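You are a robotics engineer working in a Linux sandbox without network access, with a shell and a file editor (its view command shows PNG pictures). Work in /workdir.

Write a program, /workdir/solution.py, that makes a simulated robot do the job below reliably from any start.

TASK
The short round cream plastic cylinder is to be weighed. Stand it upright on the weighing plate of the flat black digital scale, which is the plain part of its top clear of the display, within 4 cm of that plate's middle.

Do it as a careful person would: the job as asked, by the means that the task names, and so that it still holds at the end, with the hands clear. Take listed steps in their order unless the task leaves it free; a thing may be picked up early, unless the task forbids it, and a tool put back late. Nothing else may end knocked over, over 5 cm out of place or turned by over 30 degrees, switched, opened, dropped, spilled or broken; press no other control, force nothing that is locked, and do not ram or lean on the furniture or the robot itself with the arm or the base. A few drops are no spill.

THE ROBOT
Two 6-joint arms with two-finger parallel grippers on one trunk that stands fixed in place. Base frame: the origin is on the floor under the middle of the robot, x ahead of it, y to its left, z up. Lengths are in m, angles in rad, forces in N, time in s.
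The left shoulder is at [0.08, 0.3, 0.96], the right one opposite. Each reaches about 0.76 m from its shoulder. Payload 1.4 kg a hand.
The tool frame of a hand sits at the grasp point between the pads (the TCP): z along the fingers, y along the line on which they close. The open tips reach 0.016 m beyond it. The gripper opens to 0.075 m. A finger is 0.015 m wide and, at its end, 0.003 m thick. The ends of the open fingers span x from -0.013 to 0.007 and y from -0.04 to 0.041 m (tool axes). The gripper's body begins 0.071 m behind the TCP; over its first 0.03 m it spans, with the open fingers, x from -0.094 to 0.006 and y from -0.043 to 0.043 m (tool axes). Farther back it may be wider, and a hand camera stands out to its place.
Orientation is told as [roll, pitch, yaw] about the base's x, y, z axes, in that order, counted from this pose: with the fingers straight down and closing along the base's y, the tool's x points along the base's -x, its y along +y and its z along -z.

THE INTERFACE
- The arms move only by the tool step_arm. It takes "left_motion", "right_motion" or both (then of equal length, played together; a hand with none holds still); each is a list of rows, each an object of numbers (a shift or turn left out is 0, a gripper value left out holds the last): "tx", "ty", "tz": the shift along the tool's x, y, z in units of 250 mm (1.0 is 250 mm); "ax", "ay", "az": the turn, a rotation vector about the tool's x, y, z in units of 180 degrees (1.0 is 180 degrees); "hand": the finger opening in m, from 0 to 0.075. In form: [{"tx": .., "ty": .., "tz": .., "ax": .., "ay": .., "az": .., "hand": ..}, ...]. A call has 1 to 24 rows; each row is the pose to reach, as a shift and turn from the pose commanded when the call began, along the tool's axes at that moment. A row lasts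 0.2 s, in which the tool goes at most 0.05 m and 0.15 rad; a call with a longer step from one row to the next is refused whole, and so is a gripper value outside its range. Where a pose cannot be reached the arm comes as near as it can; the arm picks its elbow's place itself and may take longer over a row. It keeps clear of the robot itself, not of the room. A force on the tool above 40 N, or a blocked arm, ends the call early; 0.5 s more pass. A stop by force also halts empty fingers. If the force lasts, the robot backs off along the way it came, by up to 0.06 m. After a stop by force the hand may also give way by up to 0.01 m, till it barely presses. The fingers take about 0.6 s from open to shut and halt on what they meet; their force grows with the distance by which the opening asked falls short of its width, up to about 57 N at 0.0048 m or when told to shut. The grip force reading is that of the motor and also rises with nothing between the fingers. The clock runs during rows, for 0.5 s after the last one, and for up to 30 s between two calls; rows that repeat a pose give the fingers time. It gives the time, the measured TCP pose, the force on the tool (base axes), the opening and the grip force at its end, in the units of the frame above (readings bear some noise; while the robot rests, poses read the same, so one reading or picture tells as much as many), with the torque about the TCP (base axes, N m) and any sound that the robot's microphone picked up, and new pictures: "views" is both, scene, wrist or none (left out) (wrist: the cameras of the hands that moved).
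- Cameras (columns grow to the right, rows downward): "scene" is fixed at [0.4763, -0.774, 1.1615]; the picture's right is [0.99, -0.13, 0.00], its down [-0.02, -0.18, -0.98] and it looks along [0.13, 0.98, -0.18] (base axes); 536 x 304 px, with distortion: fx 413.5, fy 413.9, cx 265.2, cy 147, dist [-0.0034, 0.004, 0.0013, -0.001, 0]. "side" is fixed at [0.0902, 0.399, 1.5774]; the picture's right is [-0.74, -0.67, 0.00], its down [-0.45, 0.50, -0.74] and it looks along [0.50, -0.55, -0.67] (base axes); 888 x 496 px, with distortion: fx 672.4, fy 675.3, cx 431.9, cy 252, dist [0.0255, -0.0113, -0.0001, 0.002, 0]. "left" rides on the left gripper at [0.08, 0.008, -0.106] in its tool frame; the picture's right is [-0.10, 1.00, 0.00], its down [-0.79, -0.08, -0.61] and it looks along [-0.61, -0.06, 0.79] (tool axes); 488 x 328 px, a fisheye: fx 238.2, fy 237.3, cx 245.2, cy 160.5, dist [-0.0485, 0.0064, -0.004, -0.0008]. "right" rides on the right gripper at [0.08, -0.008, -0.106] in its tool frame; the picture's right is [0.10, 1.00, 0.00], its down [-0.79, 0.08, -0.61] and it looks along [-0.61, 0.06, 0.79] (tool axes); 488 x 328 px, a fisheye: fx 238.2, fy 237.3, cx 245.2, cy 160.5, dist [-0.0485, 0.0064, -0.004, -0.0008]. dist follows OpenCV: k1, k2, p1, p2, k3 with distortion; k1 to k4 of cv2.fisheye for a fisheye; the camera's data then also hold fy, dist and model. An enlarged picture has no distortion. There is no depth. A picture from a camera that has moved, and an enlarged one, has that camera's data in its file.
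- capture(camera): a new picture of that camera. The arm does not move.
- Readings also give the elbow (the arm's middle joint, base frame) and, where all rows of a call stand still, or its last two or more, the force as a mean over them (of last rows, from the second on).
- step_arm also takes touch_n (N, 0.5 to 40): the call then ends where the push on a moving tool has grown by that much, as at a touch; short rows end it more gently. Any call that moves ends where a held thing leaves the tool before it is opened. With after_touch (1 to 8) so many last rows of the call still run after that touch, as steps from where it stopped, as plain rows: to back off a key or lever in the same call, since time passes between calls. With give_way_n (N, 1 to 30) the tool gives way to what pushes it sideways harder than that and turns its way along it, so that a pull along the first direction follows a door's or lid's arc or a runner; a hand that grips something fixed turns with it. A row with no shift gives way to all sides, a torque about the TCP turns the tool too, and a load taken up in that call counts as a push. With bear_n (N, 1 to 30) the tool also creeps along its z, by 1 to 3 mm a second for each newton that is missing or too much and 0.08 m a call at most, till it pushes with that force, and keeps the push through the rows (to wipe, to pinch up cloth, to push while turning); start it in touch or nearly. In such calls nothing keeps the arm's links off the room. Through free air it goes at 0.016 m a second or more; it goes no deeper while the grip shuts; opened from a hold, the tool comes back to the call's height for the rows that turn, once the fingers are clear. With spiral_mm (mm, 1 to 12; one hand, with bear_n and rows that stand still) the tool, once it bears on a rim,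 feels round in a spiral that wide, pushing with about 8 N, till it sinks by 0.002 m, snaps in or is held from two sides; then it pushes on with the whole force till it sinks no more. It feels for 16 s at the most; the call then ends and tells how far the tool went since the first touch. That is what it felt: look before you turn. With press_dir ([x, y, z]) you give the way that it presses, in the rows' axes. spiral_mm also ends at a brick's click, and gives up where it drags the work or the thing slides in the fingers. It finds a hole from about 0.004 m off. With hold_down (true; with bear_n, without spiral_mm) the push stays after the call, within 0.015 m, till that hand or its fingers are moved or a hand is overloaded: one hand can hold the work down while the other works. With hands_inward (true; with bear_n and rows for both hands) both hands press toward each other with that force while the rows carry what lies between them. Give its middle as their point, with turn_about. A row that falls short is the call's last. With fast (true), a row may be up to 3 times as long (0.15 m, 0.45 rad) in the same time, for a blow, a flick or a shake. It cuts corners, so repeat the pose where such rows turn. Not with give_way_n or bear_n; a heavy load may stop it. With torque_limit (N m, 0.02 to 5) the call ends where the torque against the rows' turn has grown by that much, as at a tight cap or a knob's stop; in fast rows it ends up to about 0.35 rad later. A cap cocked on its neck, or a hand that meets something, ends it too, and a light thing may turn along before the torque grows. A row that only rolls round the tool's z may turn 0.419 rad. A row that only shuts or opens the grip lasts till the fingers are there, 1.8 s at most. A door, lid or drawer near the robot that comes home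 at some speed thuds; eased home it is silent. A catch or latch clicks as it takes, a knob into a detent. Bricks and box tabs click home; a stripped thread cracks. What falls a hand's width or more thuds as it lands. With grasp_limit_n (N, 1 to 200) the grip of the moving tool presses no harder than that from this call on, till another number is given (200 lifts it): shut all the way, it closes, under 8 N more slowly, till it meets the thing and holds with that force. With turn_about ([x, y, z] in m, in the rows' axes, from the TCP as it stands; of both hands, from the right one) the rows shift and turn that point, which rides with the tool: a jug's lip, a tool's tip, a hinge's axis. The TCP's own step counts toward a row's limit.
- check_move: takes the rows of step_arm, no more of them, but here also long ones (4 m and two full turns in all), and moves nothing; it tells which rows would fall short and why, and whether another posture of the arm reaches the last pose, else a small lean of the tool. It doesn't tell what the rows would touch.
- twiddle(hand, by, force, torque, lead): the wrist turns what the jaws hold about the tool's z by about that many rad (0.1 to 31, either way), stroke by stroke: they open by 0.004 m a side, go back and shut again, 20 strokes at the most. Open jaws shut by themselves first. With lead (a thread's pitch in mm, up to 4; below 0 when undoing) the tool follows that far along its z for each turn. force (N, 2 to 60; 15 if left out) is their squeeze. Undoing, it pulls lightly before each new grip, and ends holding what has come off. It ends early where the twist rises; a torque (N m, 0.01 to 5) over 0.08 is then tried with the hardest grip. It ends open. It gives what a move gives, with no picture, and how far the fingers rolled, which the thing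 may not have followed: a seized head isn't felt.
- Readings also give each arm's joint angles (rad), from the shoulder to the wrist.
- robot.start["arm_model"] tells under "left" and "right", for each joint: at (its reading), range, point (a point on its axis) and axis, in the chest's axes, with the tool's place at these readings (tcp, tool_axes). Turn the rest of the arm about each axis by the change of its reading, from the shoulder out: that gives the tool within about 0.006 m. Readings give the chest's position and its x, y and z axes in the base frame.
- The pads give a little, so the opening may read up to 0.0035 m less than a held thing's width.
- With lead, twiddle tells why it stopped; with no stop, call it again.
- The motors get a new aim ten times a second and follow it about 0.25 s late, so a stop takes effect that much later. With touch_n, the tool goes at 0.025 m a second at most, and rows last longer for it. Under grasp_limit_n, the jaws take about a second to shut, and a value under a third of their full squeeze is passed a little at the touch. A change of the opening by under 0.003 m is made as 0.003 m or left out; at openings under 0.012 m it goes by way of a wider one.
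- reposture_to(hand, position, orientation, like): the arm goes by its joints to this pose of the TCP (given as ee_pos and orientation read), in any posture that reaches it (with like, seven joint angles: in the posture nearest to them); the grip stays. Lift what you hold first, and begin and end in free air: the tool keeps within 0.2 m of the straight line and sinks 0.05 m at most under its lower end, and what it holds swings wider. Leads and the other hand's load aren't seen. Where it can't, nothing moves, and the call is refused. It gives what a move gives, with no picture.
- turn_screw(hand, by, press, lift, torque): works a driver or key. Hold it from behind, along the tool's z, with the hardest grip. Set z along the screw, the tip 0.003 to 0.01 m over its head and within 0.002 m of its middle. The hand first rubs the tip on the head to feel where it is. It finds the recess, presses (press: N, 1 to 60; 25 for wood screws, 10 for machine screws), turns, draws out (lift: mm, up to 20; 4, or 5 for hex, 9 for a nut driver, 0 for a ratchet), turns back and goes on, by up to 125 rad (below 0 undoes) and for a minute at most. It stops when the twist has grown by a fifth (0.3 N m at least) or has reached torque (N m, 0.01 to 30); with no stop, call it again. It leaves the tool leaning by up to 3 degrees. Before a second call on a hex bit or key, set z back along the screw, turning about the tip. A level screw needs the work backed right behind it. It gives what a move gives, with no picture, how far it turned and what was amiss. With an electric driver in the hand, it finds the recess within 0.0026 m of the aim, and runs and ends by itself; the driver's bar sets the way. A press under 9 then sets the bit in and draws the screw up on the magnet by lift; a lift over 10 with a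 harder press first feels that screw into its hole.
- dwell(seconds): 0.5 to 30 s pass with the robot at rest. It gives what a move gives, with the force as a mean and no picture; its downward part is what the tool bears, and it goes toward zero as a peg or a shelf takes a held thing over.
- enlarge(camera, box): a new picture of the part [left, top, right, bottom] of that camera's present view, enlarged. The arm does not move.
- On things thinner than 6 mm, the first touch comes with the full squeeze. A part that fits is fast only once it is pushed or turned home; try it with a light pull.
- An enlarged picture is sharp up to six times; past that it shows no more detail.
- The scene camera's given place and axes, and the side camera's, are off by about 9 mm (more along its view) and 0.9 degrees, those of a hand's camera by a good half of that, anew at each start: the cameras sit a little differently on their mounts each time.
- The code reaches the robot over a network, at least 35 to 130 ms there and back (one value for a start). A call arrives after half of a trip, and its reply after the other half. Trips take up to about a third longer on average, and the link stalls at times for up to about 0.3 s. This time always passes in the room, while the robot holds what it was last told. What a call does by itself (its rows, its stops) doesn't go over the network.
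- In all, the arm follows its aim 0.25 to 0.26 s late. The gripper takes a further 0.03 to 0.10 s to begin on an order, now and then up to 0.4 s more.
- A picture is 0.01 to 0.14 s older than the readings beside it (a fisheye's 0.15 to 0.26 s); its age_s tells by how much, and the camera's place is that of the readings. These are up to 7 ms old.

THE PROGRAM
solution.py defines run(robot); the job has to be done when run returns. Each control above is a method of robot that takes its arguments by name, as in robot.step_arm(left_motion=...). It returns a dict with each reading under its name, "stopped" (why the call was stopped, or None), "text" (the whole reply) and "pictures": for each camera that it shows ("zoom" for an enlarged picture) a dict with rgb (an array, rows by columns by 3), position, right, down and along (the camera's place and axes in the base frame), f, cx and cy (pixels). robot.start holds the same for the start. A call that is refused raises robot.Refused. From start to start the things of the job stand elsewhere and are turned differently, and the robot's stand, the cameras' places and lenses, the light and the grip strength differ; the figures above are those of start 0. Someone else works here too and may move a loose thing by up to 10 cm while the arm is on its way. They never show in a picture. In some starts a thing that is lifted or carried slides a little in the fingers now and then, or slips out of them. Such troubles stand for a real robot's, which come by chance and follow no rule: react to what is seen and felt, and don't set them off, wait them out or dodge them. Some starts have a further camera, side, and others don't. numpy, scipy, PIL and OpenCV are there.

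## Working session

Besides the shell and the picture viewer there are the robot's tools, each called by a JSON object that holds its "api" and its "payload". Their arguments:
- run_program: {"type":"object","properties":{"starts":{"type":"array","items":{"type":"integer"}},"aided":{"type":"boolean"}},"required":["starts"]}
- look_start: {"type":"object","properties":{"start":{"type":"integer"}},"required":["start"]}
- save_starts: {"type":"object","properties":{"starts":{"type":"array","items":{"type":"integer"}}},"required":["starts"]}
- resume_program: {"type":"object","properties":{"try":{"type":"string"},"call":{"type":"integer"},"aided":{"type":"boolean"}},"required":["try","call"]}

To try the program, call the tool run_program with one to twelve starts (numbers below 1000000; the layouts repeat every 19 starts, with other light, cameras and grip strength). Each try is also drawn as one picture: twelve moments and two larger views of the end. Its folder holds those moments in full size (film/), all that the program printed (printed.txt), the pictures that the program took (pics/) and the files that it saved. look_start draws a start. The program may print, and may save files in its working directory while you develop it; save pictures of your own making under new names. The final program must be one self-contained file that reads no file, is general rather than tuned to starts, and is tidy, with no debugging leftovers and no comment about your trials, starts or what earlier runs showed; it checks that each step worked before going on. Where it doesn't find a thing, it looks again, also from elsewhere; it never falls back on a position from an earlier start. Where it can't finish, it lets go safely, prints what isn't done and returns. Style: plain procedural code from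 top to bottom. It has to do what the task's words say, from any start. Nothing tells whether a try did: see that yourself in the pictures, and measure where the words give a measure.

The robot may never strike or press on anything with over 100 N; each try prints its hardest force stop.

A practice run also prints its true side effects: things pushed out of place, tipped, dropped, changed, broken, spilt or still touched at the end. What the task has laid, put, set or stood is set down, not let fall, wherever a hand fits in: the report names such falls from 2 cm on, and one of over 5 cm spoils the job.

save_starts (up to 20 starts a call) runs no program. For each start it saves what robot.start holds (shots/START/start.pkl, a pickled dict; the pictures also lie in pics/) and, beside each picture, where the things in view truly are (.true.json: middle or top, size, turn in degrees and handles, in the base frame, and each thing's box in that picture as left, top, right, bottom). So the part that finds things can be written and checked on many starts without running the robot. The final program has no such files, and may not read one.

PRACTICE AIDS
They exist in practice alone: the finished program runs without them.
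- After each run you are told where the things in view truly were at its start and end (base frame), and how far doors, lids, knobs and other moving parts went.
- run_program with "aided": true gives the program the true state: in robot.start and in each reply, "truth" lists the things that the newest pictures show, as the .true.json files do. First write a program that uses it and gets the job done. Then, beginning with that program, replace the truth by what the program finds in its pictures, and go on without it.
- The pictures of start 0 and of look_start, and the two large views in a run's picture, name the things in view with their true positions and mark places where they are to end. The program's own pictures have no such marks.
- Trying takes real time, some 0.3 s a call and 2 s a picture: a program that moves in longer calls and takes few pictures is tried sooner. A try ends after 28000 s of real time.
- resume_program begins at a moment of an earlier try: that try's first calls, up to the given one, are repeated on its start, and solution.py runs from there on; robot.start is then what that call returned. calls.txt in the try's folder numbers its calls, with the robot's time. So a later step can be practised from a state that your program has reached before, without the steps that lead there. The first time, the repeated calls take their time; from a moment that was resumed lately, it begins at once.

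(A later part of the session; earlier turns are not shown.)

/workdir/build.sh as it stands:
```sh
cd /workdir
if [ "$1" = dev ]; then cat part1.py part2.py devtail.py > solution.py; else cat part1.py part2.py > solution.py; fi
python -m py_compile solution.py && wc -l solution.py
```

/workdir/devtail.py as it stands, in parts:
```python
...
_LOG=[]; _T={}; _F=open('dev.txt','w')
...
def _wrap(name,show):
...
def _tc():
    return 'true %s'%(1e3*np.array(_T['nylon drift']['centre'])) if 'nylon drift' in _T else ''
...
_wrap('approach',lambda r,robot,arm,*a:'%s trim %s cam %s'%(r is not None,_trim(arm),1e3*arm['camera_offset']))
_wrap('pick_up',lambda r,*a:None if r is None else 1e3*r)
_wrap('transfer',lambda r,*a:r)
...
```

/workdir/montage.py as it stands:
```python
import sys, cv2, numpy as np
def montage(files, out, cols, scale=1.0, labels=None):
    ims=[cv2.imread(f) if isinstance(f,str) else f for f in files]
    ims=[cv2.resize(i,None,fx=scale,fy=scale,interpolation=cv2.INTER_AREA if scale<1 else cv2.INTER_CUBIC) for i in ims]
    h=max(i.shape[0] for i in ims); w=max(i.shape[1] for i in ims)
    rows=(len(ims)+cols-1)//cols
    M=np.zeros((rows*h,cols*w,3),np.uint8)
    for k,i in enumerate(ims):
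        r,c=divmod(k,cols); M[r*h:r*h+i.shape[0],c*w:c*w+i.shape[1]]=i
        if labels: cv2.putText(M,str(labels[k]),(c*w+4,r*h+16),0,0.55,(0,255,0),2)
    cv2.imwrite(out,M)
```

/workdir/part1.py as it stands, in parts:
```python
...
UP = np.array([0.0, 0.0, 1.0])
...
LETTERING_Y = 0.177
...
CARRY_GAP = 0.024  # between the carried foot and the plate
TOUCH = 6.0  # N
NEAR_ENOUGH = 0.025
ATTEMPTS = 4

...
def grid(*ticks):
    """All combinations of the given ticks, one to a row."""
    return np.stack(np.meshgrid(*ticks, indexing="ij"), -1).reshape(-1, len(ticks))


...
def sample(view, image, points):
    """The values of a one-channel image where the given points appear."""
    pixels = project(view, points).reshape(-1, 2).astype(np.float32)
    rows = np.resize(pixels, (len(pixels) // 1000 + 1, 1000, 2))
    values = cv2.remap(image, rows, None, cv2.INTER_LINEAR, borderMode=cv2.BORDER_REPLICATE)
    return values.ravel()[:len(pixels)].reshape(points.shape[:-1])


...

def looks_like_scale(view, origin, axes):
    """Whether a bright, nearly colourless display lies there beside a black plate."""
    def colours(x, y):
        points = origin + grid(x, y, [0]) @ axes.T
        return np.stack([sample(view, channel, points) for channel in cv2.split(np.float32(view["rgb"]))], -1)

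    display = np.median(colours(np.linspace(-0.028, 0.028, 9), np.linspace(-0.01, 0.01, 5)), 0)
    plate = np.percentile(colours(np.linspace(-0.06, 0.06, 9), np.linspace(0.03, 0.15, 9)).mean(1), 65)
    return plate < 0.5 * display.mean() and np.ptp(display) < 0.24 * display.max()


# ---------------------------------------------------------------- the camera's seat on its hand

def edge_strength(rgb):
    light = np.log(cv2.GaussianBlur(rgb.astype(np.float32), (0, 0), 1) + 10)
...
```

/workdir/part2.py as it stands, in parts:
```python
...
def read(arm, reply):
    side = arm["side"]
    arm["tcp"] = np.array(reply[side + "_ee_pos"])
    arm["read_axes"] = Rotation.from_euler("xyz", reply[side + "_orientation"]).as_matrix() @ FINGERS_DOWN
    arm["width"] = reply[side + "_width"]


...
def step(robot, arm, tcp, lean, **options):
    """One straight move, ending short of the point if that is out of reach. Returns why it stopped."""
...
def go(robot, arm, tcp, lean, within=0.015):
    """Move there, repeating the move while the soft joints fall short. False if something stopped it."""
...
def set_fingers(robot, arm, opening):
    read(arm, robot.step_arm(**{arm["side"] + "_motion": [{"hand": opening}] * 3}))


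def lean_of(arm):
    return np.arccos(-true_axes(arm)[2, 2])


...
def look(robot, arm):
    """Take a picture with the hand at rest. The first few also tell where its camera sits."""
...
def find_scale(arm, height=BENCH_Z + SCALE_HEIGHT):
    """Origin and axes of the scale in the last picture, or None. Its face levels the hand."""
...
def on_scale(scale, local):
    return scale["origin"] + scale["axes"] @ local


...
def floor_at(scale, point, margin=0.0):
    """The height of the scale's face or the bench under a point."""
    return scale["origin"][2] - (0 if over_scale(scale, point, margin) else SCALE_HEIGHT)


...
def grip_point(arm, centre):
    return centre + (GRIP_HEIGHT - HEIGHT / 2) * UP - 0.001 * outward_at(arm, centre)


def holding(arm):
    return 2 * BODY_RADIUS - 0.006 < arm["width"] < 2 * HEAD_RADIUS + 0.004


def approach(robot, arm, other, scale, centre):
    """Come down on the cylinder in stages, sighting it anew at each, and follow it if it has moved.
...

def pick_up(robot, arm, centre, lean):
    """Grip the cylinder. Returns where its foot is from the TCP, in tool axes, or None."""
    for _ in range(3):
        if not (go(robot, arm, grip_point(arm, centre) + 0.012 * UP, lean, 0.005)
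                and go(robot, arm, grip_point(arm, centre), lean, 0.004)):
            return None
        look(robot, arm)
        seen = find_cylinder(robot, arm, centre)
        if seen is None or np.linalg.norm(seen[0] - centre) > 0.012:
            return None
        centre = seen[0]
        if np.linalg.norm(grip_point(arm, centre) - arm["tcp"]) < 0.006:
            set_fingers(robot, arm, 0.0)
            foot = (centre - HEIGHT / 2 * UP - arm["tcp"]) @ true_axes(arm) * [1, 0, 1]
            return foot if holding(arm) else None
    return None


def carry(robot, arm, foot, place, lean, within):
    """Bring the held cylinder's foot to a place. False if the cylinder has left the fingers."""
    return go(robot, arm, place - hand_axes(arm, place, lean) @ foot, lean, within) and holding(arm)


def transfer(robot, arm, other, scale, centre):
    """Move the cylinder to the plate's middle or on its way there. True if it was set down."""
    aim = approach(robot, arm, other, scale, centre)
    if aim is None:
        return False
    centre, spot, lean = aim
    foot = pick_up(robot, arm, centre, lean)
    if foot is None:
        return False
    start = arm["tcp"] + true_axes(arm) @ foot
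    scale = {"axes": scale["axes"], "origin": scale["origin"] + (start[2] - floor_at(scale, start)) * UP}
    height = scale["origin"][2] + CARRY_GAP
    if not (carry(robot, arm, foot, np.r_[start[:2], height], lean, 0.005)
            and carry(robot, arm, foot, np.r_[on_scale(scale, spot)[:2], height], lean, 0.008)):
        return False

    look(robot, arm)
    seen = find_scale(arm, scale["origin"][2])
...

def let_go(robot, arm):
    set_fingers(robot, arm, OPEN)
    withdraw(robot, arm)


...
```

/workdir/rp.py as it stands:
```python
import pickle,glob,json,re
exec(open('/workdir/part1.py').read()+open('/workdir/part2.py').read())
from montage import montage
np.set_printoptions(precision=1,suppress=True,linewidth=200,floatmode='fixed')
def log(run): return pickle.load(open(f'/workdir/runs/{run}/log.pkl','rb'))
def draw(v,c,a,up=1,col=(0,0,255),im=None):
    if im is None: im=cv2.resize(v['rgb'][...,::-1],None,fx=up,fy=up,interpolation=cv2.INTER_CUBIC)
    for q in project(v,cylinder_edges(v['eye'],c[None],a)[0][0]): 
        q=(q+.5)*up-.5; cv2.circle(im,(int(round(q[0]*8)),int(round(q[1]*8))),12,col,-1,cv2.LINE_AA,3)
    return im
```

```bash
cd /workdir; python - <<'E'
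s=open('part1.py').read()
a=s.index('def looks_like_scale('); b=s.index("# ---------------------------------------------------------------- the camera's seat")
s=s[:a]+'''def looks_like_scale(view, origin, axes):
    """Whether display and lettering are bright and nearly colourless, and the face round them is black."""
    def colours(x, y):
        points = origin + grid(x, y, [0]) @ axes.T
        return np.stack([sample(view, channel, points) for channel in cv2.split(np.float32(view["rgb"]))], -1)

    display = np.percentile(colours(np.linspace(-0.028, 0.028, 9), np.linspace(-0.01, 0.01, 5)), 60, 0)
    lettering = colours(np.linspace(-0.015, 0.015, 9), [LETTERING_Y]).mean(0)
    face = colours(np.linspace(-0.07, 0.07, 9), np.linspace(-0.015, 0.185, 11)).mean(1)
    return (np.percentile(face, 40) < 0.5 * display.mean() and np.ptp(display) < 0.24 * display.max()
            and lettering[0] < 1.25 * lettering[2])


'''+s[b:]
s=s.replace("TOUCH = 6.0  # N\n","")
open('part1.py','w').write(s)

s=open('part2.py').read()
a=s.index('def pick_up('); b=s.index('def let_go(')
s=s[:a]+'''def pick_up(robot, arm, centre, lean):
    """Lower the open hand round the cylinder and grip it. True if it is between the pads."""
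    grip = grip_point(arm, centre)
    if not (go(robot, arm, grip + 0.014 * UP, lean, 0.006) and go(robot, arm, grip + 0.002 * UP, lean, 0.0045)):
        return False
    set_fingers(robot, arm, 0.0)
    return holding(arm)


def carry(robot, arm, tcp, lean):
    """Take the held cylinder along a line in short legs. False if it has left the fingers."""
    start = arm["tcp"]
    legs = int(np.linalg.norm(tcp - start) / 0.05) + 1
    for leg in range(1, legs + 1):
        if not (go(robot, arm, start + (tcp - start) * leg / legs, lean, 0.008) and holding(arm)):
            return False
    return True


def lower(robot, arm, expected):
    """Lower the cylinder till the hand stops following, then ease off. True if it came to stand."""
    start, surplus = arm["tcp"][2], 0.0
    for _ in range(14):
        before = arm["tcp"][2]
        drop = np.clip(before - expected - 0.008, 0.006, 0.012)
        if step(robot, arm, arm["tcp"] - drop * UP, lean_of(arm)) or not holding(arm):
            return False
        sunk = before - arm["tcp"][2]
        surplus = max(drop - sunk, 0) + (surplus if sunk < 0.0015 else 0)
        if sunk < 0.0015 and surplus > (0.01 if start - arm["tcp"][2] > 0.005 else 0.035):
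            step(robot, arm, arm["tcp"] + min(surplus, 0.015) * UP, lean_of(arm))
            return holding(arm)
    return False


def transfer(robot, arm, other, scale, centre):
    """Move the cylinder to the plate's middle or on its way there. True if it was set down."""
    aim = approach(robot, arm, other, scale, centre)
    if aim is None:
        return False
    centre, spot, lean = aim
    if not pick_up(robot, arm, centre, lean):
        return False
    standing = arm["tcp"][2] - floor_at(scale, centre)
    height = scale["origin"][2] + standing + CARRY_GAP
    if not (carry(robot, arm, np.r_[arm["tcp"][:2], height], lean)
            and carry(robot, arm, np.r_[on_scale(scale, spot)[:2], height], lean)):
        return False
    look(robot, arm)
    place = on_scale(find_scale(arm, scale["origin"][2]) or scale, spot)
    return (carry(robot, arm, np.r_[place[:2], height], lean)
            and lower(robot, arm, floor_at(scale, on_scale(scale, spot)) + standing))


'''+s[b:]
open('part2.py','w').write(s)
s=open('devtail.py').read()
s=s.replace("_wrap('pick_up',lambda r,*a:None if r is None else 1e3*r)","""def _snap(tag,robot,arm):
    read(arm,robot.dwell(seconds=0.5)); p=robot.capture(camera=arm['side'])['pictures'][arm['side']]
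    _LOG.append((tag,_T.get('n'),dict({k:v for k,v in arm.items() if k!='edges'},picture=p),None,None)); return _tc()
_wrap('pick_up',lambda r,robot,arm,*a:'%s %s'%(r,_snap('held',robot,arm)))
_wrap('carry',lambda r,robot,arm,*a:'%s %s'%(r,_snap('held',robot,arm)))
_wrap('lower',lambda r,robot,arm,e:'%s expected %.1f %s'%(r,1e3*e,_snap('held',robot,arm)))""")
open('devtail.py','w').write(s)
E
sed -i 's/^ATTEMPTS = 4/ATTEMPTS = 8/' part1.py; sh build.sh dev
```

```text
757 solution.py
```

{"api": "run_program", "payload": {"starts": [0,14,4], "aided": true}}

```text
start 0: the program ran to its end; ended at 259 s after 225 calls; force stops 0; side effects: none; picture: runs/007_start0/film.png
truly, at the start (base frame, m): nylon drift middle [0.533, -0.109, 0.877], turned 16.0 degrees; kitchen scale pan top [0.62, 0.118, 0.878], turned 0.0 degrees; pedal spanner middle [0.55, 0.305, 0.868], turned 2.0 degrees; 8 mm spanner middle [0.528, -0.35, 0.863], turned 90.0 degrees; 28 mm ball bearing middle [0.56, -0.22, 0.863], turned 0.0 degrees; whip chain middle [0.551, -0.405, 0.864], turned to -0.0 degrees (shut -80.0, open 80.0); socket middle [0.56, -0.335, 0.773], turned 0.0 degrees; socket middle [0.572, -0.285, 0.773], turned 30.0 degrees; bit tray middle [0.583, -0.285, 0.77], turned 0.0 degrees; adjustable spanner middle [0.545, 0.43, 0.773], turned 95.0 degrees; whip chain middle [0.578, -0.451, 0.864], turned to -0.0 degrees (shut -80.0, open 80.0); whip chain middle [0.609, -0.416, 0.864], turned to 0.0 degrees (shut -80.0, open 80.0); g clamp middle [0.6, 0.45, 0.873], turned 80.0 degrees; whip chain middle [0.607, -0.44, 0.864], turned to -0.0 degrees (shut -80.0, open 80.0); small tub middle [0.6, 0.165, 0.772], turned 0.0 degrees; kitchen scale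 middle [0.62, 0.1, 0.869], turned 0.0 degrees
truly, at the end (base frame, m): nylon drift middle [0.53, -0.204, 0.877], turned -12.0 degrees; kitchen scale pan top [0.62, 0.118, 0.878], turned 0.0 degrees; pedal spanner middle [0.55, 0.305, 0.868], turned 2.0 degrees; 8 mm spanner middle [0.528, -0.35, 0.863], turned 90.0 degrees; 28 mm ball bearing middle [0.56, -0.22, 0.863], turned 0.0 degrees; whip chain middle [0.551, -0.405, 0.864], turned to -0.0 degrees (shut -80.0, open 80.0); whip chain middle [0.55, -0.435, 0.864], turned to 0.0 degrees (shut -80.0, open 80.0); whip chain middle [0.578, -0.451, 0.864], turned to -0.0 degrees (shut -80.0, open 80.0); whip chain middle [0.609, -0.416, 0.864], turned to 0.0 degrees (shut -80.0, open 80.0); g clamp middle [0.6, 0.45, 0.873], turned 80.0 degrees; whip chain middle [0.607, -0.44, 0.864], turned to -0.0 degrees (shut -80.0, open 80.0); socket middle [0.56, -0.335, 0.773], turned 0.0 degrees; bit tray middle [0.583, -0.285, 0.77], turned 0.0 degrees; kitchen scale middle [0.62, 0.1, 0.869], turned 0.0 degrees; tape measure middle [0.73, 0.32, 0.893], turned 30.0 degrees; pliers middle [0.648, -0.482, 0.868], turned -175.0 degrees
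truly, parts that move: whip chain turns from -80 (shut) to 80 (open) degrees: -0 at the start, -0 to -0 on the way, -0 at the end; whip chain turns from -80 (shut) to 80 (open) degrees: -0 at the start, -0 to -0 on the way, -0 at the end; whip chain turns from -80 (shut) to 80 (open) degrees: 0 at the start, 0 to 0 on the way, 0 at the end; whip chain turns from -80 (shut) to 80 (open) degrees: -0 at the start, -0 to -0 on the way, -0 at the end; kitchen scale tare button slides from 0 (shut) to 2 (open) mm: -0 at the start, -0 to -0 on the way, -0 at the end; whip chain turns from -80 (shut) to 80 (open) degrees: 0 at the start, 0 to 0 on the way, 0 at the end; whip chain turns from -80 (shut) to 80 (open) degrees: -0 at the start, -0 to -0 on the way, -0 at the end
Not done: the cylinder could not be stood on the middle of the weighing plate.

start 14: the program ran to its end; ended at 161 s after 146 calls; force stops 0; side effects: none; picture: runs/007_start14/film.png
truly, at the start (base frame, m): nylon drift middle [0.568, -0.18, 0.878], turned 56.0 degrees; kitchen scale pan top [0.67, 0.068, 0.878], turned 0.0 degrees; pedal spanner middle [0.6, 0.255, 0.868], turned 2.0 degrees; 8 mm spanner middle [0.578, -0.4, 0.863], turned 90.0 degrees; 28 mm ball bearing middle [0.61, -0.27, 0.863], turned 0.0 degrees; adjustable spanner middle [0.595, 0.38, 0.773], turned 95.0 degrees; socket middle [0.622, -0.335, 0.773], turned 30.0 degrees; socket middle [0.61, -0.385, 0.773], turned 0.0 degrees; whip chain middle [0.601, -0.455, 0.864], turned to -0.0 degrees (shut -80.0, open 80.0); socket middle [0.634, -0.285, 0.773], turned 60.0 degrees; bit tray middle [0.633, -0.335, 0.77], turned 0.0 degrees; socket middle [0.61, -0.175, 0.773], turned 0.0 degrees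; whip chain middle [0.6, -0.485, 0.864], turned to 0.0 degrees (shut -80.0, open 80.0); g clamp middle [0.65, 0.4, 0.873], turned 80.0 degrees; whip chain middle [0.628, -0.501, 0.864], turned to -0.0 degrees (shut -80.0, open 80.0); socket middle [0.622, -0.125, 0.773], turned 30.0 degrees
truly, at the end (base frame, m): nylon drift middle [0.673, 0.068, 0.895], turned 78.0 degrees; kitchen scale pan top [0.67, 0.068, 0.878], turned 0.0 degrees; pedal spanner middle [0.6, 0.255, 0.868], turned 2.0 degrees; 8 mm spanner middle [0.578, -0.4, 0.863], turned 90.0 degrees; 28 mm ball bearing middle [0.61, -0.27, 0.863], turned 0.0 degrees; whip chain middle [0.601, -0.455, 0.864], turned to -0.0 degrees (shut -80.0, open 80.0); g clamp middle [0.65, 0.4, 0.873], turned 80.0 degrees; whip chain middle [0.6, -0.485, 0.864], turned to 0.0 degrees (shut -80.0, open 80.0); whip chain middle [0.659, -0.466, 0.864], turned to 0.0 degrees (shut -80.0, open 80.0); adjustable spanner middle [0.595, 0.38, 0.773], turned 95.0 degrees; whip chain middle [0.628, -0.501, 0.864], turned to -0.0 degrees (shut -80.0, open 80.0); bit tray middle [0.633, -0.335, 0.77], turned 0.0 degrees; whip chain middle [0.657, -0.49, 0.864], turned to -0.0 degrees (shut -80.0, open 80.0); derailleur middle [0.631, 0.553, 0.881], turned 170.0 degrees; upper jockey wheel middle [0.594, 0.589, 0.866], turned to -0.1 degrees (shut 0.0, open 360.0); tape measure middle [0.78, 0.27, 0.893], turned 30.0 degrees
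truly, parts that move: whip chain turns from -80 (shut) to 80 (open) degrees: -0 at the start, -0 to -0 on the way, -0 at the end; whip chain turns from -80 (shut) to 80 (open) degrees: 0 at the start, 0 to 0 on the way, 0 at the end; whip chain turns from -80 (shut) to 80 (open) degrees: -0 at the start, -0 to -0 on the way, -0 at the end; whip chain turns from -80 (shut) to 80 (open) degrees: 0 at the start, 0 to 0 on the way, 0 at the end; whip chain turns from -80 (shut) to 80 (open) degrees: -0 at the start, -0 to -0 on the way, -0 at the end; kitchen scale tare button slides from 0 (shut) to 2 (open) mm: -0 at the start, -0 to -0 on the way, -0 at the end; upper jockey wheel turns from 0 (shut) to 360 (open) degrees: -0.1 at the start, -0.1 to -0.1 on the way, -0.1 at the end; derailleur cage turns from 0 (shut) to 100 (open) degrees: -0 at the start, -0 to -0 on the way, -0 at the end
The cylinder stands on the middle of the weighing plate.

start 4: the program ran to its end; ended at 70 s after 65 calls; force stops 0; side effects: none; picture: runs/007_start4/film.png
truly, at the start (base frame, m): nylon drift middle [0.55, -0.132, 0.877], turned 156.0 degrees; kitchen scale pan top [0.62, 0.068, 0.878], turned 0.0 degrees; pedal spanner middle [0.55, 0.255, 0.868], turned 2.0 degrees; 8 mm spanner middle [0.528, -0.4, 0.863], turned 90.0 degrees; 28 mm ball bearing middle [0.56, -0.27, 0.863], turned 0.0 degrees; adjustable spanner middle [0.545, 0.38, 0.773], turned 95.0 degrees; whip chain middle [0.551, -0.455, 0.864], turned to -0.0 degrees (shut -80.0, open 80.0); bit tray middle [0.583, -0.335, 0.77], turned 0.0 degrees; g clamp middle [0.6, 0.4, 0.873], turned 80.0 degrees; whip chain middle [0.55, -0.485, 0.864], turned to 0.0 degrees (shut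 -80.0, open 80.0); whip chain middle [0.609, -0.466, 0.864], turned to 0.0 degrees (shut -80.0, open 80.0); whip chain middle [0.578, -0.501, 0.864], turned to -0.0 degrees (shut -80.0, open 80.0); whip chain middle [0.607, -0.49, 0.864], turned to -0.0 degrees (shut -80.0, open 80.0); bit tray middle [0.583, -0.115, 0.77], turned 0.0 degrees; small tub middle [0.6, 0.115, 0.772], turned 0.0 degrees; derailleur middle [0.581, 0.553, 0.881], turned 170.0 degrees
truly, at the end (base frame, m): nylon drift middle [0.63, 0.065, 0.895], turned 175.0 degrees; kitchen scale pan top [0.62, 0.068, 0.878], turned 0.0 degrees; pedal spanner middle [0.55, 0.255, 0.868], turned 2.0 degrees; 28 mm ball bearing middle [0.56, -0.27, 0.863], turned 0.0 degrees; 8 mm spanner middle [0.528, -0.4, 0.863], turned 90.0 degrees; g clamp middle [0.6, 0.4, 0.873], turned 80.0 degrees; whip chain middle [0.551, -0.455, 0.864], turned to -0.0 degrees (shut -80.0, open 80.0); whip chain middle [0.55, -0.485, 0.864], turned to 0.0 degrees (shut -80.0, open 80.0); whip chain middle [0.609, -0.466, 0.864], turned to 0.0 degrees (shut -80.0, open 80.0); whip chain middle [0.578, -0.501, 0.864], turned to -0.0 degrees (shut -80.0, open 80.0); whip chain middle [0.607, -0.49, 0.864], turned to -0.0 degrees (shut -80.0, open 80.0); tape measure middle [0.73, 0.27, 0.893], turned 30.0 degrees; derailleur middle [0.581, 0.553, 0.881], turned 170.0 degrees; kitchen scale middle [0.62, 0.05, 0.869], turned 0.0 degrees; chain whip middle [0.69, -0.425, 0.865], turned 2.0 degrees; pedal middle [0.699, 0.464, 0.868], turned -20.0 degrees
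truly, parts that move: whip chain turns from -80 (shut) to 80 (open) degrees: -0 at the start, -0 to -0 on the way, -0 at the end; whip chain turns from -80 (shut) to 80 (open) degrees: 0 at the start, 0 to 0 on the way, 0 at the end; whip chain turns from -80 (shut) to 80 (open) degrees: 0 at the start, 0 to 0 on the way, 0 at the end; whip chain turns from -80 (shut) to 80 (open) degrees: -0 at the start, -0 to -0 on the way, -0 at the end; whip chain turns from -80 (shut) to 80 (open) degrees: -0 at the start, -0 to -0 on the way, -0 at the end; upper jockey wheel turns from 0 (shut) to 360 (open) degrees: -0.1 at the start, -0.1 to -0.1 on the way, -0.1 at the end; kitchen scale tare button slides from 0 (shut) to 2 (open) mm: -0 at the start, -0 to -0 on the way, -0 at the end; brake pad box lid turns from 0 (shut) to 150 (open) degrees: -0 at the start, -0 to -0 on the way, -0 at the end
The cylinder stands on the middle of the weighing plate.
```

```bash
cd /workdir; sed -n 18,48p runs/007_start0/dev.txt; echo ...; grep -v "^ " runs/007_start0/dev.txt | sed -n 22,50p
```

```text
approach False trim [-0.7  1.7  0.0] cam [ 4.1  2.6 -5.5]
transfer False
   18 t24.5 l n3 d0.0 [ 513.5 -101.1  950.8] [ -1.0 -44.0 -41.3] F [-3.9  4.2 -1.1] w75.0 g0   
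   19 t26.0 l n4 d61.5 [489.3 -79.3 994.0] [ -1.0 -43.6 -41.3] F [ 3.7 -2.7  0.8] w75.0 g0   
   20 t28.4 l n9 d175.3 [ 467.6   92.0 1026.7] [ -0.4 -30.0 -27.0] F [ 0.6 -1.7 -2.4] w75.0 g0   
find_scale left [627.8 114.8 878.9] yaw -1 trim [-1.9  1.3  0.7] cam [ 4.1  2.6 -5.5] true [620.0 118.0 878.0]
find_cylinder left [ 531.3 -205.0  875.7] ax [-0.6 -1.5] rel [ -98.4 -240.5  218.1] true [ 530.0 -204.0  877.0]
plan right strain 52 spot [-52.0  48.0   0.0] lean 45
plan left strain inf spot [  0.0 104.0   0.0] lean inf
   24 t34.3 l n10 d209.8 [ 439.0  302.0 1032.0] [ -2.2 -19.5   0.7] F [-1.5 -0.4 -2.7] w75.0 g0   
   25 t37.0 r n10 d210.7 [ 470.5  -94.7 1032.5] [  0.4 -29.1  26.4] F [-3.9 -3.1 -2.1] w75.0 g0   
find_scale right [631.7 106.9 872.5] yaw -3 trim [ 0.5 -5.4 -0.3] cam [-0.4  0.7 -7.0] true [620.0 118.0 878.0]
find_cylinder right None true [ 530.0 -204.0  877.0]
   29 t41.7 r n6 d123.4 [ 404.3    7.9 1030.2] [  0.0 -24.3  42.1] F [-5.1 -4.7 -3.7] w75.0 g0   
find_cylinder right None true [ 530.0 -204.0  877.0]
   34 t47.4 r n11 d237.1 [ 509.4 -202.5 1031.6] [  0.3 -23.7  11.6] F [-3.4  0.8 -0.3] w75.0 g0   
find_cylinder right [ 537.4 -204.9  868.4] ax [-0.6 -0.5] rel [ 55.9  -7.1 155.8] true [ 530.0 -204.0  877.0]
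plan left strain inf spot [  0.0 104.0   0.0] lean inf
plan right strain 56 spot [-52.0  48.0   0.0] lean 49
plan right strain 56 spot [-52.0  48.0   0.0] lean 49
   38 t51.8 r n5 d73.2 [ 479.7 -217.4  961.9] [  1.2 -42.7  10.7] F [3.7 1.1 0.0] w75.0 g0   
find_cylinder right [ 538.7 -205.0  863.3] ax [ 0.5 -1.3] rel [ 32.9  -0.2 110.7] true [ 530.0 -204.0  877.0]
plan right strain 56 spot [-52.0  48.0   0.0] lean 49
   42 t54.9 r n3 d45.4 [ 507.7 -212.7  933.9] [  1.9 -43.4   9.9] F [-4.8 -0.9 -0.7] w75.0 g0   
   43 t56.1 r n3 d6.5 [ 514.3 -211.9  932.0] [  2.4 -43.4   9.6] F [-4.2 -0.8 -0.3] w75.0 g0   
find_cylinder right [ 539.2 -205.5  863.5] ax [-0.3 -0.1] rel [35.0  1.7 64.3] true [ 530.0 -204.0  877.0]
plan right strain 56 spot [-52.0  48.0   0.0] lean 49
   47 t59.2 r n3 d27.7 [ 529.4 -207.5  910.9] [  3.1 -44.0   9.4] F [-4.1  0.1  0.5] w75.0 g0   
find_cylinder right None true [ 530.0 -204.0  877.0]
find_cylinder right None true [ 530.0 -204.0  877.0]
approach False trim [ 1.5 -5.3 -1.3] cam [ 0.0  0.4 -7.1]
...
plan right strain 56 spot [-52.0  48.0   0.0] lean 49
find_cylinder right [ 538.7 -205.0  863.3] ax [ 0.5 -1.3] rel [ 32.9  -0.2 110.7] true [ 530.0 -204.0  877.0]
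plan right strain 56 spot [-52.0  48.0   0.0] lean 49
find_cylinder right [ 539.2 -205.5  863.5] ax [-0.3 -0.1] rel [35.0  1.7 64.3] true [ 530.0 -204.0  877.0]
plan right strain 56 spot [-52.0  48.0   0.0] lean 49
find_cylinder right None true [ 530.0 -204.0  877.0]
find_cylinder right None true [ 530.0 -204.0  877.0]
approach False trim [ 1.5 -5.3 -1.3] cam [ 0.0  0.4 -7.1]
transfer False
find_scale right [631.7 108.1 872.2] yaw -3 trim [ 0.3 -5.4 -0.7] cam [ 0.0  0.4 -7.1] true [620.0 118.0 878.0]
find_cylinder right None true [ 530.0 -204.0  877.0]
find_cylinder right None true [ 530.0 -204.0  877.0]
find_cylinder right [ 537.3 -205.1  868.2] ax [-0.5 -0.5] rel [ 55.3  -6.0 152.8] true [ 530.0 -204.0  877.0]
plan left strain inf spot [  0.0 104.0   0.0] lean inf
plan right strain 56 spot [-52.0  48.0   0.0] lean 49
plan right strain 56 spot [-52.0  48.0   0.0] lean 49
find_cylinder right [ 538.6 -205.1  863.3] ax [ 0.4 -1.1] rel [ 32.1   0.1 111.1] true [ 530.0 -204.0  877.0]
plan right strain 56 spot [-52.0  48.0   0.0] lean 49
find_cylinder right [ 539.2 -205.8  863.5] ax [-0.4 -0.1] rel [35.2  0.9 66.4] true [ 530.0 -204.0  877.0]
plan right strain 56 spot [-52.0  48.0   0.0] lean 49
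find_cylinder right None true [ 530.0 -204.0  877.0]
find_cylinder right [ 661.5 -221.2  871.3] ax [-5.6  3.1] rel [-56.1 -36.7 121.8] true [ 530.0 -204.0  877.0]
plan right strain 51 spot [-52.0  48.0   0.0] lean 44
find_cylinder right None true [ 530.0 -204.0  877.0]
find_cylinder right None true [ 530.0 -204.0  877.0]
approach False trim [-1.6 -0.1  1.4] cam [ 0.0  0.4 -7.1]
transfer False
find_scale right [633.2 105.3 870.2] yaw -4 trim [ 0.7 -4.9  0.3] cam [ 0.0  0.4 -7.1] true [620.0 118.0 878.0]
find_cylinder right None true [ 530.0 -204.0  877.0]
```

```bash
cd /workdir; sed -n '/^approach/,$p' runs/007_start4/dev.txt; grep -v "^ " runs/007_start14/dev.txt | grep -v ^plan
```

```text
approach True trim [ 2.5  1.4 -2.5] cam [-1.5  2.6 -2.6]
   23 t25.5 l n3 d24.9 [ 549.8 -140.2  915.0] [  5.2 -50.2 -45.5] F [-12.1  10.8  -2.6] w74.9 g0   
   24 t26.6 l n3 d14.2 [ 552.5 -141.0  906.4] [  5.2 -50.5 -45.4] F [ 0.4 -0.9  2.2] w74.9 g0   
   25 t27.8 l n3 d5.4 [ 552.5 -140.6  896.9] [  5.4 -50.1 -45.6] F [ 1.1 -1.7  1.7] w74.9 g0   
   26 t29.3 l n3 d0.0 [ 552.9 -140.8  896.9] [  5.4 -50.3 -45.7] F [ 2.0 -1.3  1.8] w42.0 g55   
pick_up True true [ 551.0 -132.0  877.0]
   29 t31.6 l n3 d43.4 [ 542.4 -131.0  909.1] [  5.3 -47.2 -45.5] F [-5.4  4.9 -3.2] w42.0 g56   
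   30 t32.7 l n3 d30.0 [ 545.1 -134.5  947.4] [  5.7 -51.1 -45.9] F [ 9.1 -9.4  0.7] w42.0 g55   
   31 t33.9 l n3 d8.6 [ 544.3 -133.6  947.4] [  5.6 -50.8 -45.8] F [ 1.9 -2.2  0.0] w42.0 g55   
   32 t35.2 l n3 d8.5 [ 544.8 -133.3  938.8] [  5.6 -50.6 -45.8] F [-8.2  7.6 -2.3] w42.0 g55   
carry True true [ 543.0 -124.0  919.0]
   35 t37.5 l n3 d40.4 [561.2 -96.5 930.8] [  5.5 -49.2 -42.3] F [ 7.6 -8.0  1.4] w42.0 g55   
   36 t38.6 l n3 d8.2 [560.9 -96.6 938.3] [  5.6 -50.4 -42.4] F [ 5.8 -6.0  0.2] w42.0 g55   
   37 t39.8 l n3 d40.7 [577.8 -58.4 939.2] [  5.4 -50.2 -38.5] F [ 0.7 -1.2 -0.7] w42.0 g54   
   38 t41.0 l n3 d39.4 [592.6 -23.2 939.6] [  5.5 -50.3 -35.1] F [ 7.0 -4.4 -0.8] w42.0 g55   
   39 t42.1 l n3 d41.7 [608.6  13.5 937.1] [  5.5 -50.4 -31.4] F [ 1.4 -0.3 -1.5] w42.0 g55   
   40 t43.3 l n3 d42.1 [627.6  53.4 937.9] [  5.3 -50.5 -27.2] F [ 4.2 -1.9 -0.5] w42.0 g55   
carry True true [624.0  58.0 920.0]
find_scale left [626.5  62.7 889.2] yaw -4 trim [ 2.1  2.2 -1.9] cam [-1.5  2.6 -2.6] true [620.0  68.0 878.0]
   45 t47.0 l n3 d9.4 [625.5  63.2 940.0] [  4.5 -50.7 -26.0] F [ 6.8 -3.5  0.8] w42.0 g55   
carry True true [622.0  67.0 922.0]
   48 t49.3 l n3 d12.0 [625.6  63.0 931.4] [  4.5 -51.1 -25.9] F [ 4.5 -3.0  0.1] w42.0 g54   
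   49 t50.4 l n3 d8.5 [627.0  62.2 928.8] [  4.6 -51.7 -25.9] F [ 4.7 -1.4  1.0] w42.0 g55   
   50 t51.6 l n3 d6.0 [626.7  62.3 925.0] [  4.6 -51.8 -25.9] F [ 1.9 -1.3  0.7] w42.0 g55   
   51 t52.7 l n3 d6.0 [627.1  62.4 921.3] [  4.2 -52.2 -25.5] F [-1.2  0.0  0.8] w42.0 g55   
   52 t53.9 l n3 d6.0 [627.1  62.4 917.9] [  4.4 -52.3 -25.7] F [ 1.7 -0.7  1.7] w42.0 g55   
   53 t55.0 l n3 d6.0 [627.6  60.9 915.0] [  4.4 -52.6 -25.7] F [-0.8  0.0  2.5] w42.0 g54   
   54 t56.2 l n3 d6.0 [629.8  60.2 913.4] [  4.5 -53.5 -25.8] F [ 1.9 -1.4  1.6] w42.0 g54   
   55 t57.3 l n3 d6.0 [632.4  59.1 913.5] [  4.6 -54.5 -25.8] F [-0.5  1.1  2.7] w42.0 g54   
   56 t58.5 l n3 d10.5 [631.8  59.8 914.2] [  5.0 -54.3 -26.5] F [-1.4  0.2 -0.3] w42.0 g55   
lower True expected 914.9 true [630.0  65.0 896.0]
transfer True
   59 t60.9 l n3 d0.0 [629.9  60.3 912.0] [  5.0 -53.6 -26.5] F [-2.2  1.2  0.0] w74.9 g0   
   60 t62.5 l n5 d97.2 [594.1  76.2 987.7] [  4.9 -52.2 -26.4] F [ 4.0 -2.5 -0.5] w74.9 g0   
   61 t64.5 l n7 d132.3 [ 469.3   93.4 1027.7] [  3.2 -30.5 -29.2] F [ 0.1 -0.2 -2.4] w74.9 g0   
find_scale left [627.0  53.2 881.9] yaw -5 trim [ 0.8  1.9 -1.2] cam [-1.5  2.6 -2.6] true [620.0  68.0 878.0]
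find_cylinder left [633.9  51.1 901.5] ax [-0.4 -1.3] rel [-84.7  33.4 191.1] true [630.0  65.0 895.0]
   65 t70.0 l n10 d208.6 [ 437.3  297.7 1034.2] [  1.0 -20.7  -1.1] F [-2.9 -0.2 -3.7] w74.9 g0   
find_scale left [676.4  70.6 871.4] yaw -1 trim [-0.7 -3.5  0.4] cam [ 0.0  0.8 -5.3] true [670.0  68.0 878.0]
find_cylinder left [ 570.9 -175.5  870.7] ax [ 1.5 -0.2] rel [ -90.9 -192.5  246.0] true [ 568.0 -180.0  878.0]
find_scale right [665.0  77.4 881.6] yaw 2 trim [ 0.4 -1.1 -0.2] cam [-1.1 -0.4  4.4] true [670.0  68.0 878.0]
find_cylinder right [ 577.5 -173.9  877.6] ax [ 3.4 -0.7] rel [  25.6 -122.4  166.2] true [ 568.0 -180.0  878.0]
find_cylinder right [ 574.4 -179.9  877.2] ax [2.0 1.2] rel [ 37.8  -2.1 100.8] true [ 568.0 -180.0  878.0]
find_cylinder right [ 576.7 -179.9  877.3] ax [-0.3 -0.2] rel [40.2 -2.9 63.4] true [ 568.0 -180.0  878.0]
find_cylinder right [ 575.1 -180.9  877.1] ax [-0.2  0.2] rel [31.4  0.3 34.9] true [ 568.0 -180.0  878.0]
approach True trim [-0.1 -2.8  0.4] cam [-1.9  0.0  6.5]
pick_up True true [ 569.0 -181.0  878.0]
carry True true [ 567.0 -181.0  919.0]
carry True true [612.0  22.0 919.0]
find_scale right [673.6  71.1 879.3] yaw 3 trim [ 0.0 -0.5  0.2] cam [-1.9  0.0  6.5] true [670.0  68.0 878.0]
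carry True true [619.0  16.0 918.0]
lower True expected 902.3 true [624.0  17.0 896.0]
transfer True
find_scale right [667.1  75.2 880.9] yaw 2 trim [ 0.4 -1.1  0.0] cam [-1.9  0.0  6.5] true [670.0  68.0 878.0]
find_cylinder right [625.3  24.0 895.8] ax [ 0.0 -0.1] rel [-97.0  33.0 212.4] true [624.0  16.0 895.0]
find_scale left [ 497.7 -379.7  906.7] yaw -95 trim [ 2.5 -6.9 -1.2] cam [ 0.4  0.4 -4.1] true [670.0  68.0 878.0]
find_cylinder left [631.8   9.0 899.4] ax [-0.2  3.7] rel [-82.9  12.3 212.6] true [624.0  16.0 895.0]
find_scale right [664.5  77.2 882.7] yaw 2 trim [ 0.4 -1.3  0.0] cam [-1.9  0.0  6.5] true [670.0  68.0 878.0]
find_cylinder right [624.7  26.7 896.3] ax [-0.1 -0.4] rel [-98.8  32.3 217.4] true [624.0  16.0 895.0]
find_scale left None trim [ 2.5 -6.9 -1.2] cam [ 0.0  0.8 -3.7] true [670.0  68.0 878.0]
find_cylinder left [631.5   9.2 900.0] ax [0.1 3.7] rel [-97.6  -2.2 200.3] true [624.0  16.0 895.0]
find_scale left [680.5  72.2 873.1] yaw -2 trim [-0.7 -3.5  0.5] cam [ 0.0  0.8 -3.7] true [670.0  68.0 878.0]
find_cylinder left [634.9  22.9 885.3] ax [ 0.7 -0.8] rel [ 69.8  12.2 116.1] true [624.0  16.0 895.0]
approach False trim [-0.5 -4.5  0.2] cam [ 0.0  0.8 -3.7]
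transfer False
find_scale left None trim [-0.5 -4.5  0.2] cam [ 0.0  0.8 -3.7] true [670.0  68.0 878.0]
find_cylinder left [631.7  20.1 891.6] ax [0.0 0.1] rel [-94.1   8.9 199.3] true [624.0  16.0 895.0]
find_scale left [677.6  73.4 871.6] yaw -1 trim [-0.7 -3.2  0.3] cam [ 0.0  0.8 -3.7] true [670.0  68.0 878.0]
find_cylinder left [633.7  23.0 885.4] ax [ 0.8 -0.8] rel [ 55.7   5.8 112.7] true [624.0  16.0 895.0]
find_cylinder left [635.8  21.3 886.3] ax [-1.1  0.4] rel [42.7 -0.5 58.0] true [624.0  16.0 895.0]
find_cylinder left [634.0  21.3 886.1] ax [0.1 0.0] rel [32.9 -0.7 37.3] true [624.0  16.0 895.0]
approach True trim [-0.5 -3.3 -0.1] cam [ 0.0  0.8 -3.7]
pick_up True true [624.0  18.0 895.0]
carry True true [625.0  18.0 914.0]
carry True true [670.0  68.0 916.0]
find_scale left [688.1  66.5 875.1] yaw -2 trim [ 1.5 -4.5 -2.7] cam [ 0.0  0.8 -3.7] true [670.0  68.0 878.0]
carry True true [669.0  71.0 917.0]
lower True expected 893.8 true [673.0  68.0 896.0]
transfer True
find_scale left [677.4  78.1 870.5] yaw -0 trim [-1.8 -3.1 -1.0] cam [ 0.0  0.8 -3.7] true [670.0  68.0 878.0]
find_cylinder left [678.8  78.3 888.8] ax [ 0.7 -0.9] rel [-103.9   75.1  217.4] true [673.0  68.0 895.0]
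```

```bash
cd /workdir; cat > t14.py <<'E'
from rp import *
import sys
ims=[];lab=[];seen=set()
for run in sys.argv[1:]:
    for name,n,arm,x,r in log(run):
        if name in('find_cylinder','find_scale') and (r is None or name=='find_scale' and r['origin'][1]<-.2):
            k=(run,name,arm['side'],tuple((arm['tcp']/0.03).round()))
            if k in seen: continue
            seen.add(k)
            ims.append(arm['picture']['rgb'][...,::-1].copy()); lab.append(f'{run[4:]} {n} {name} {arm["side"]}')
montage(ims[:12],'v/a.png',3,1,lab[:12]); print(len(ims))
E
python t14.py 007_start0 007_start14
```

```text
7
```

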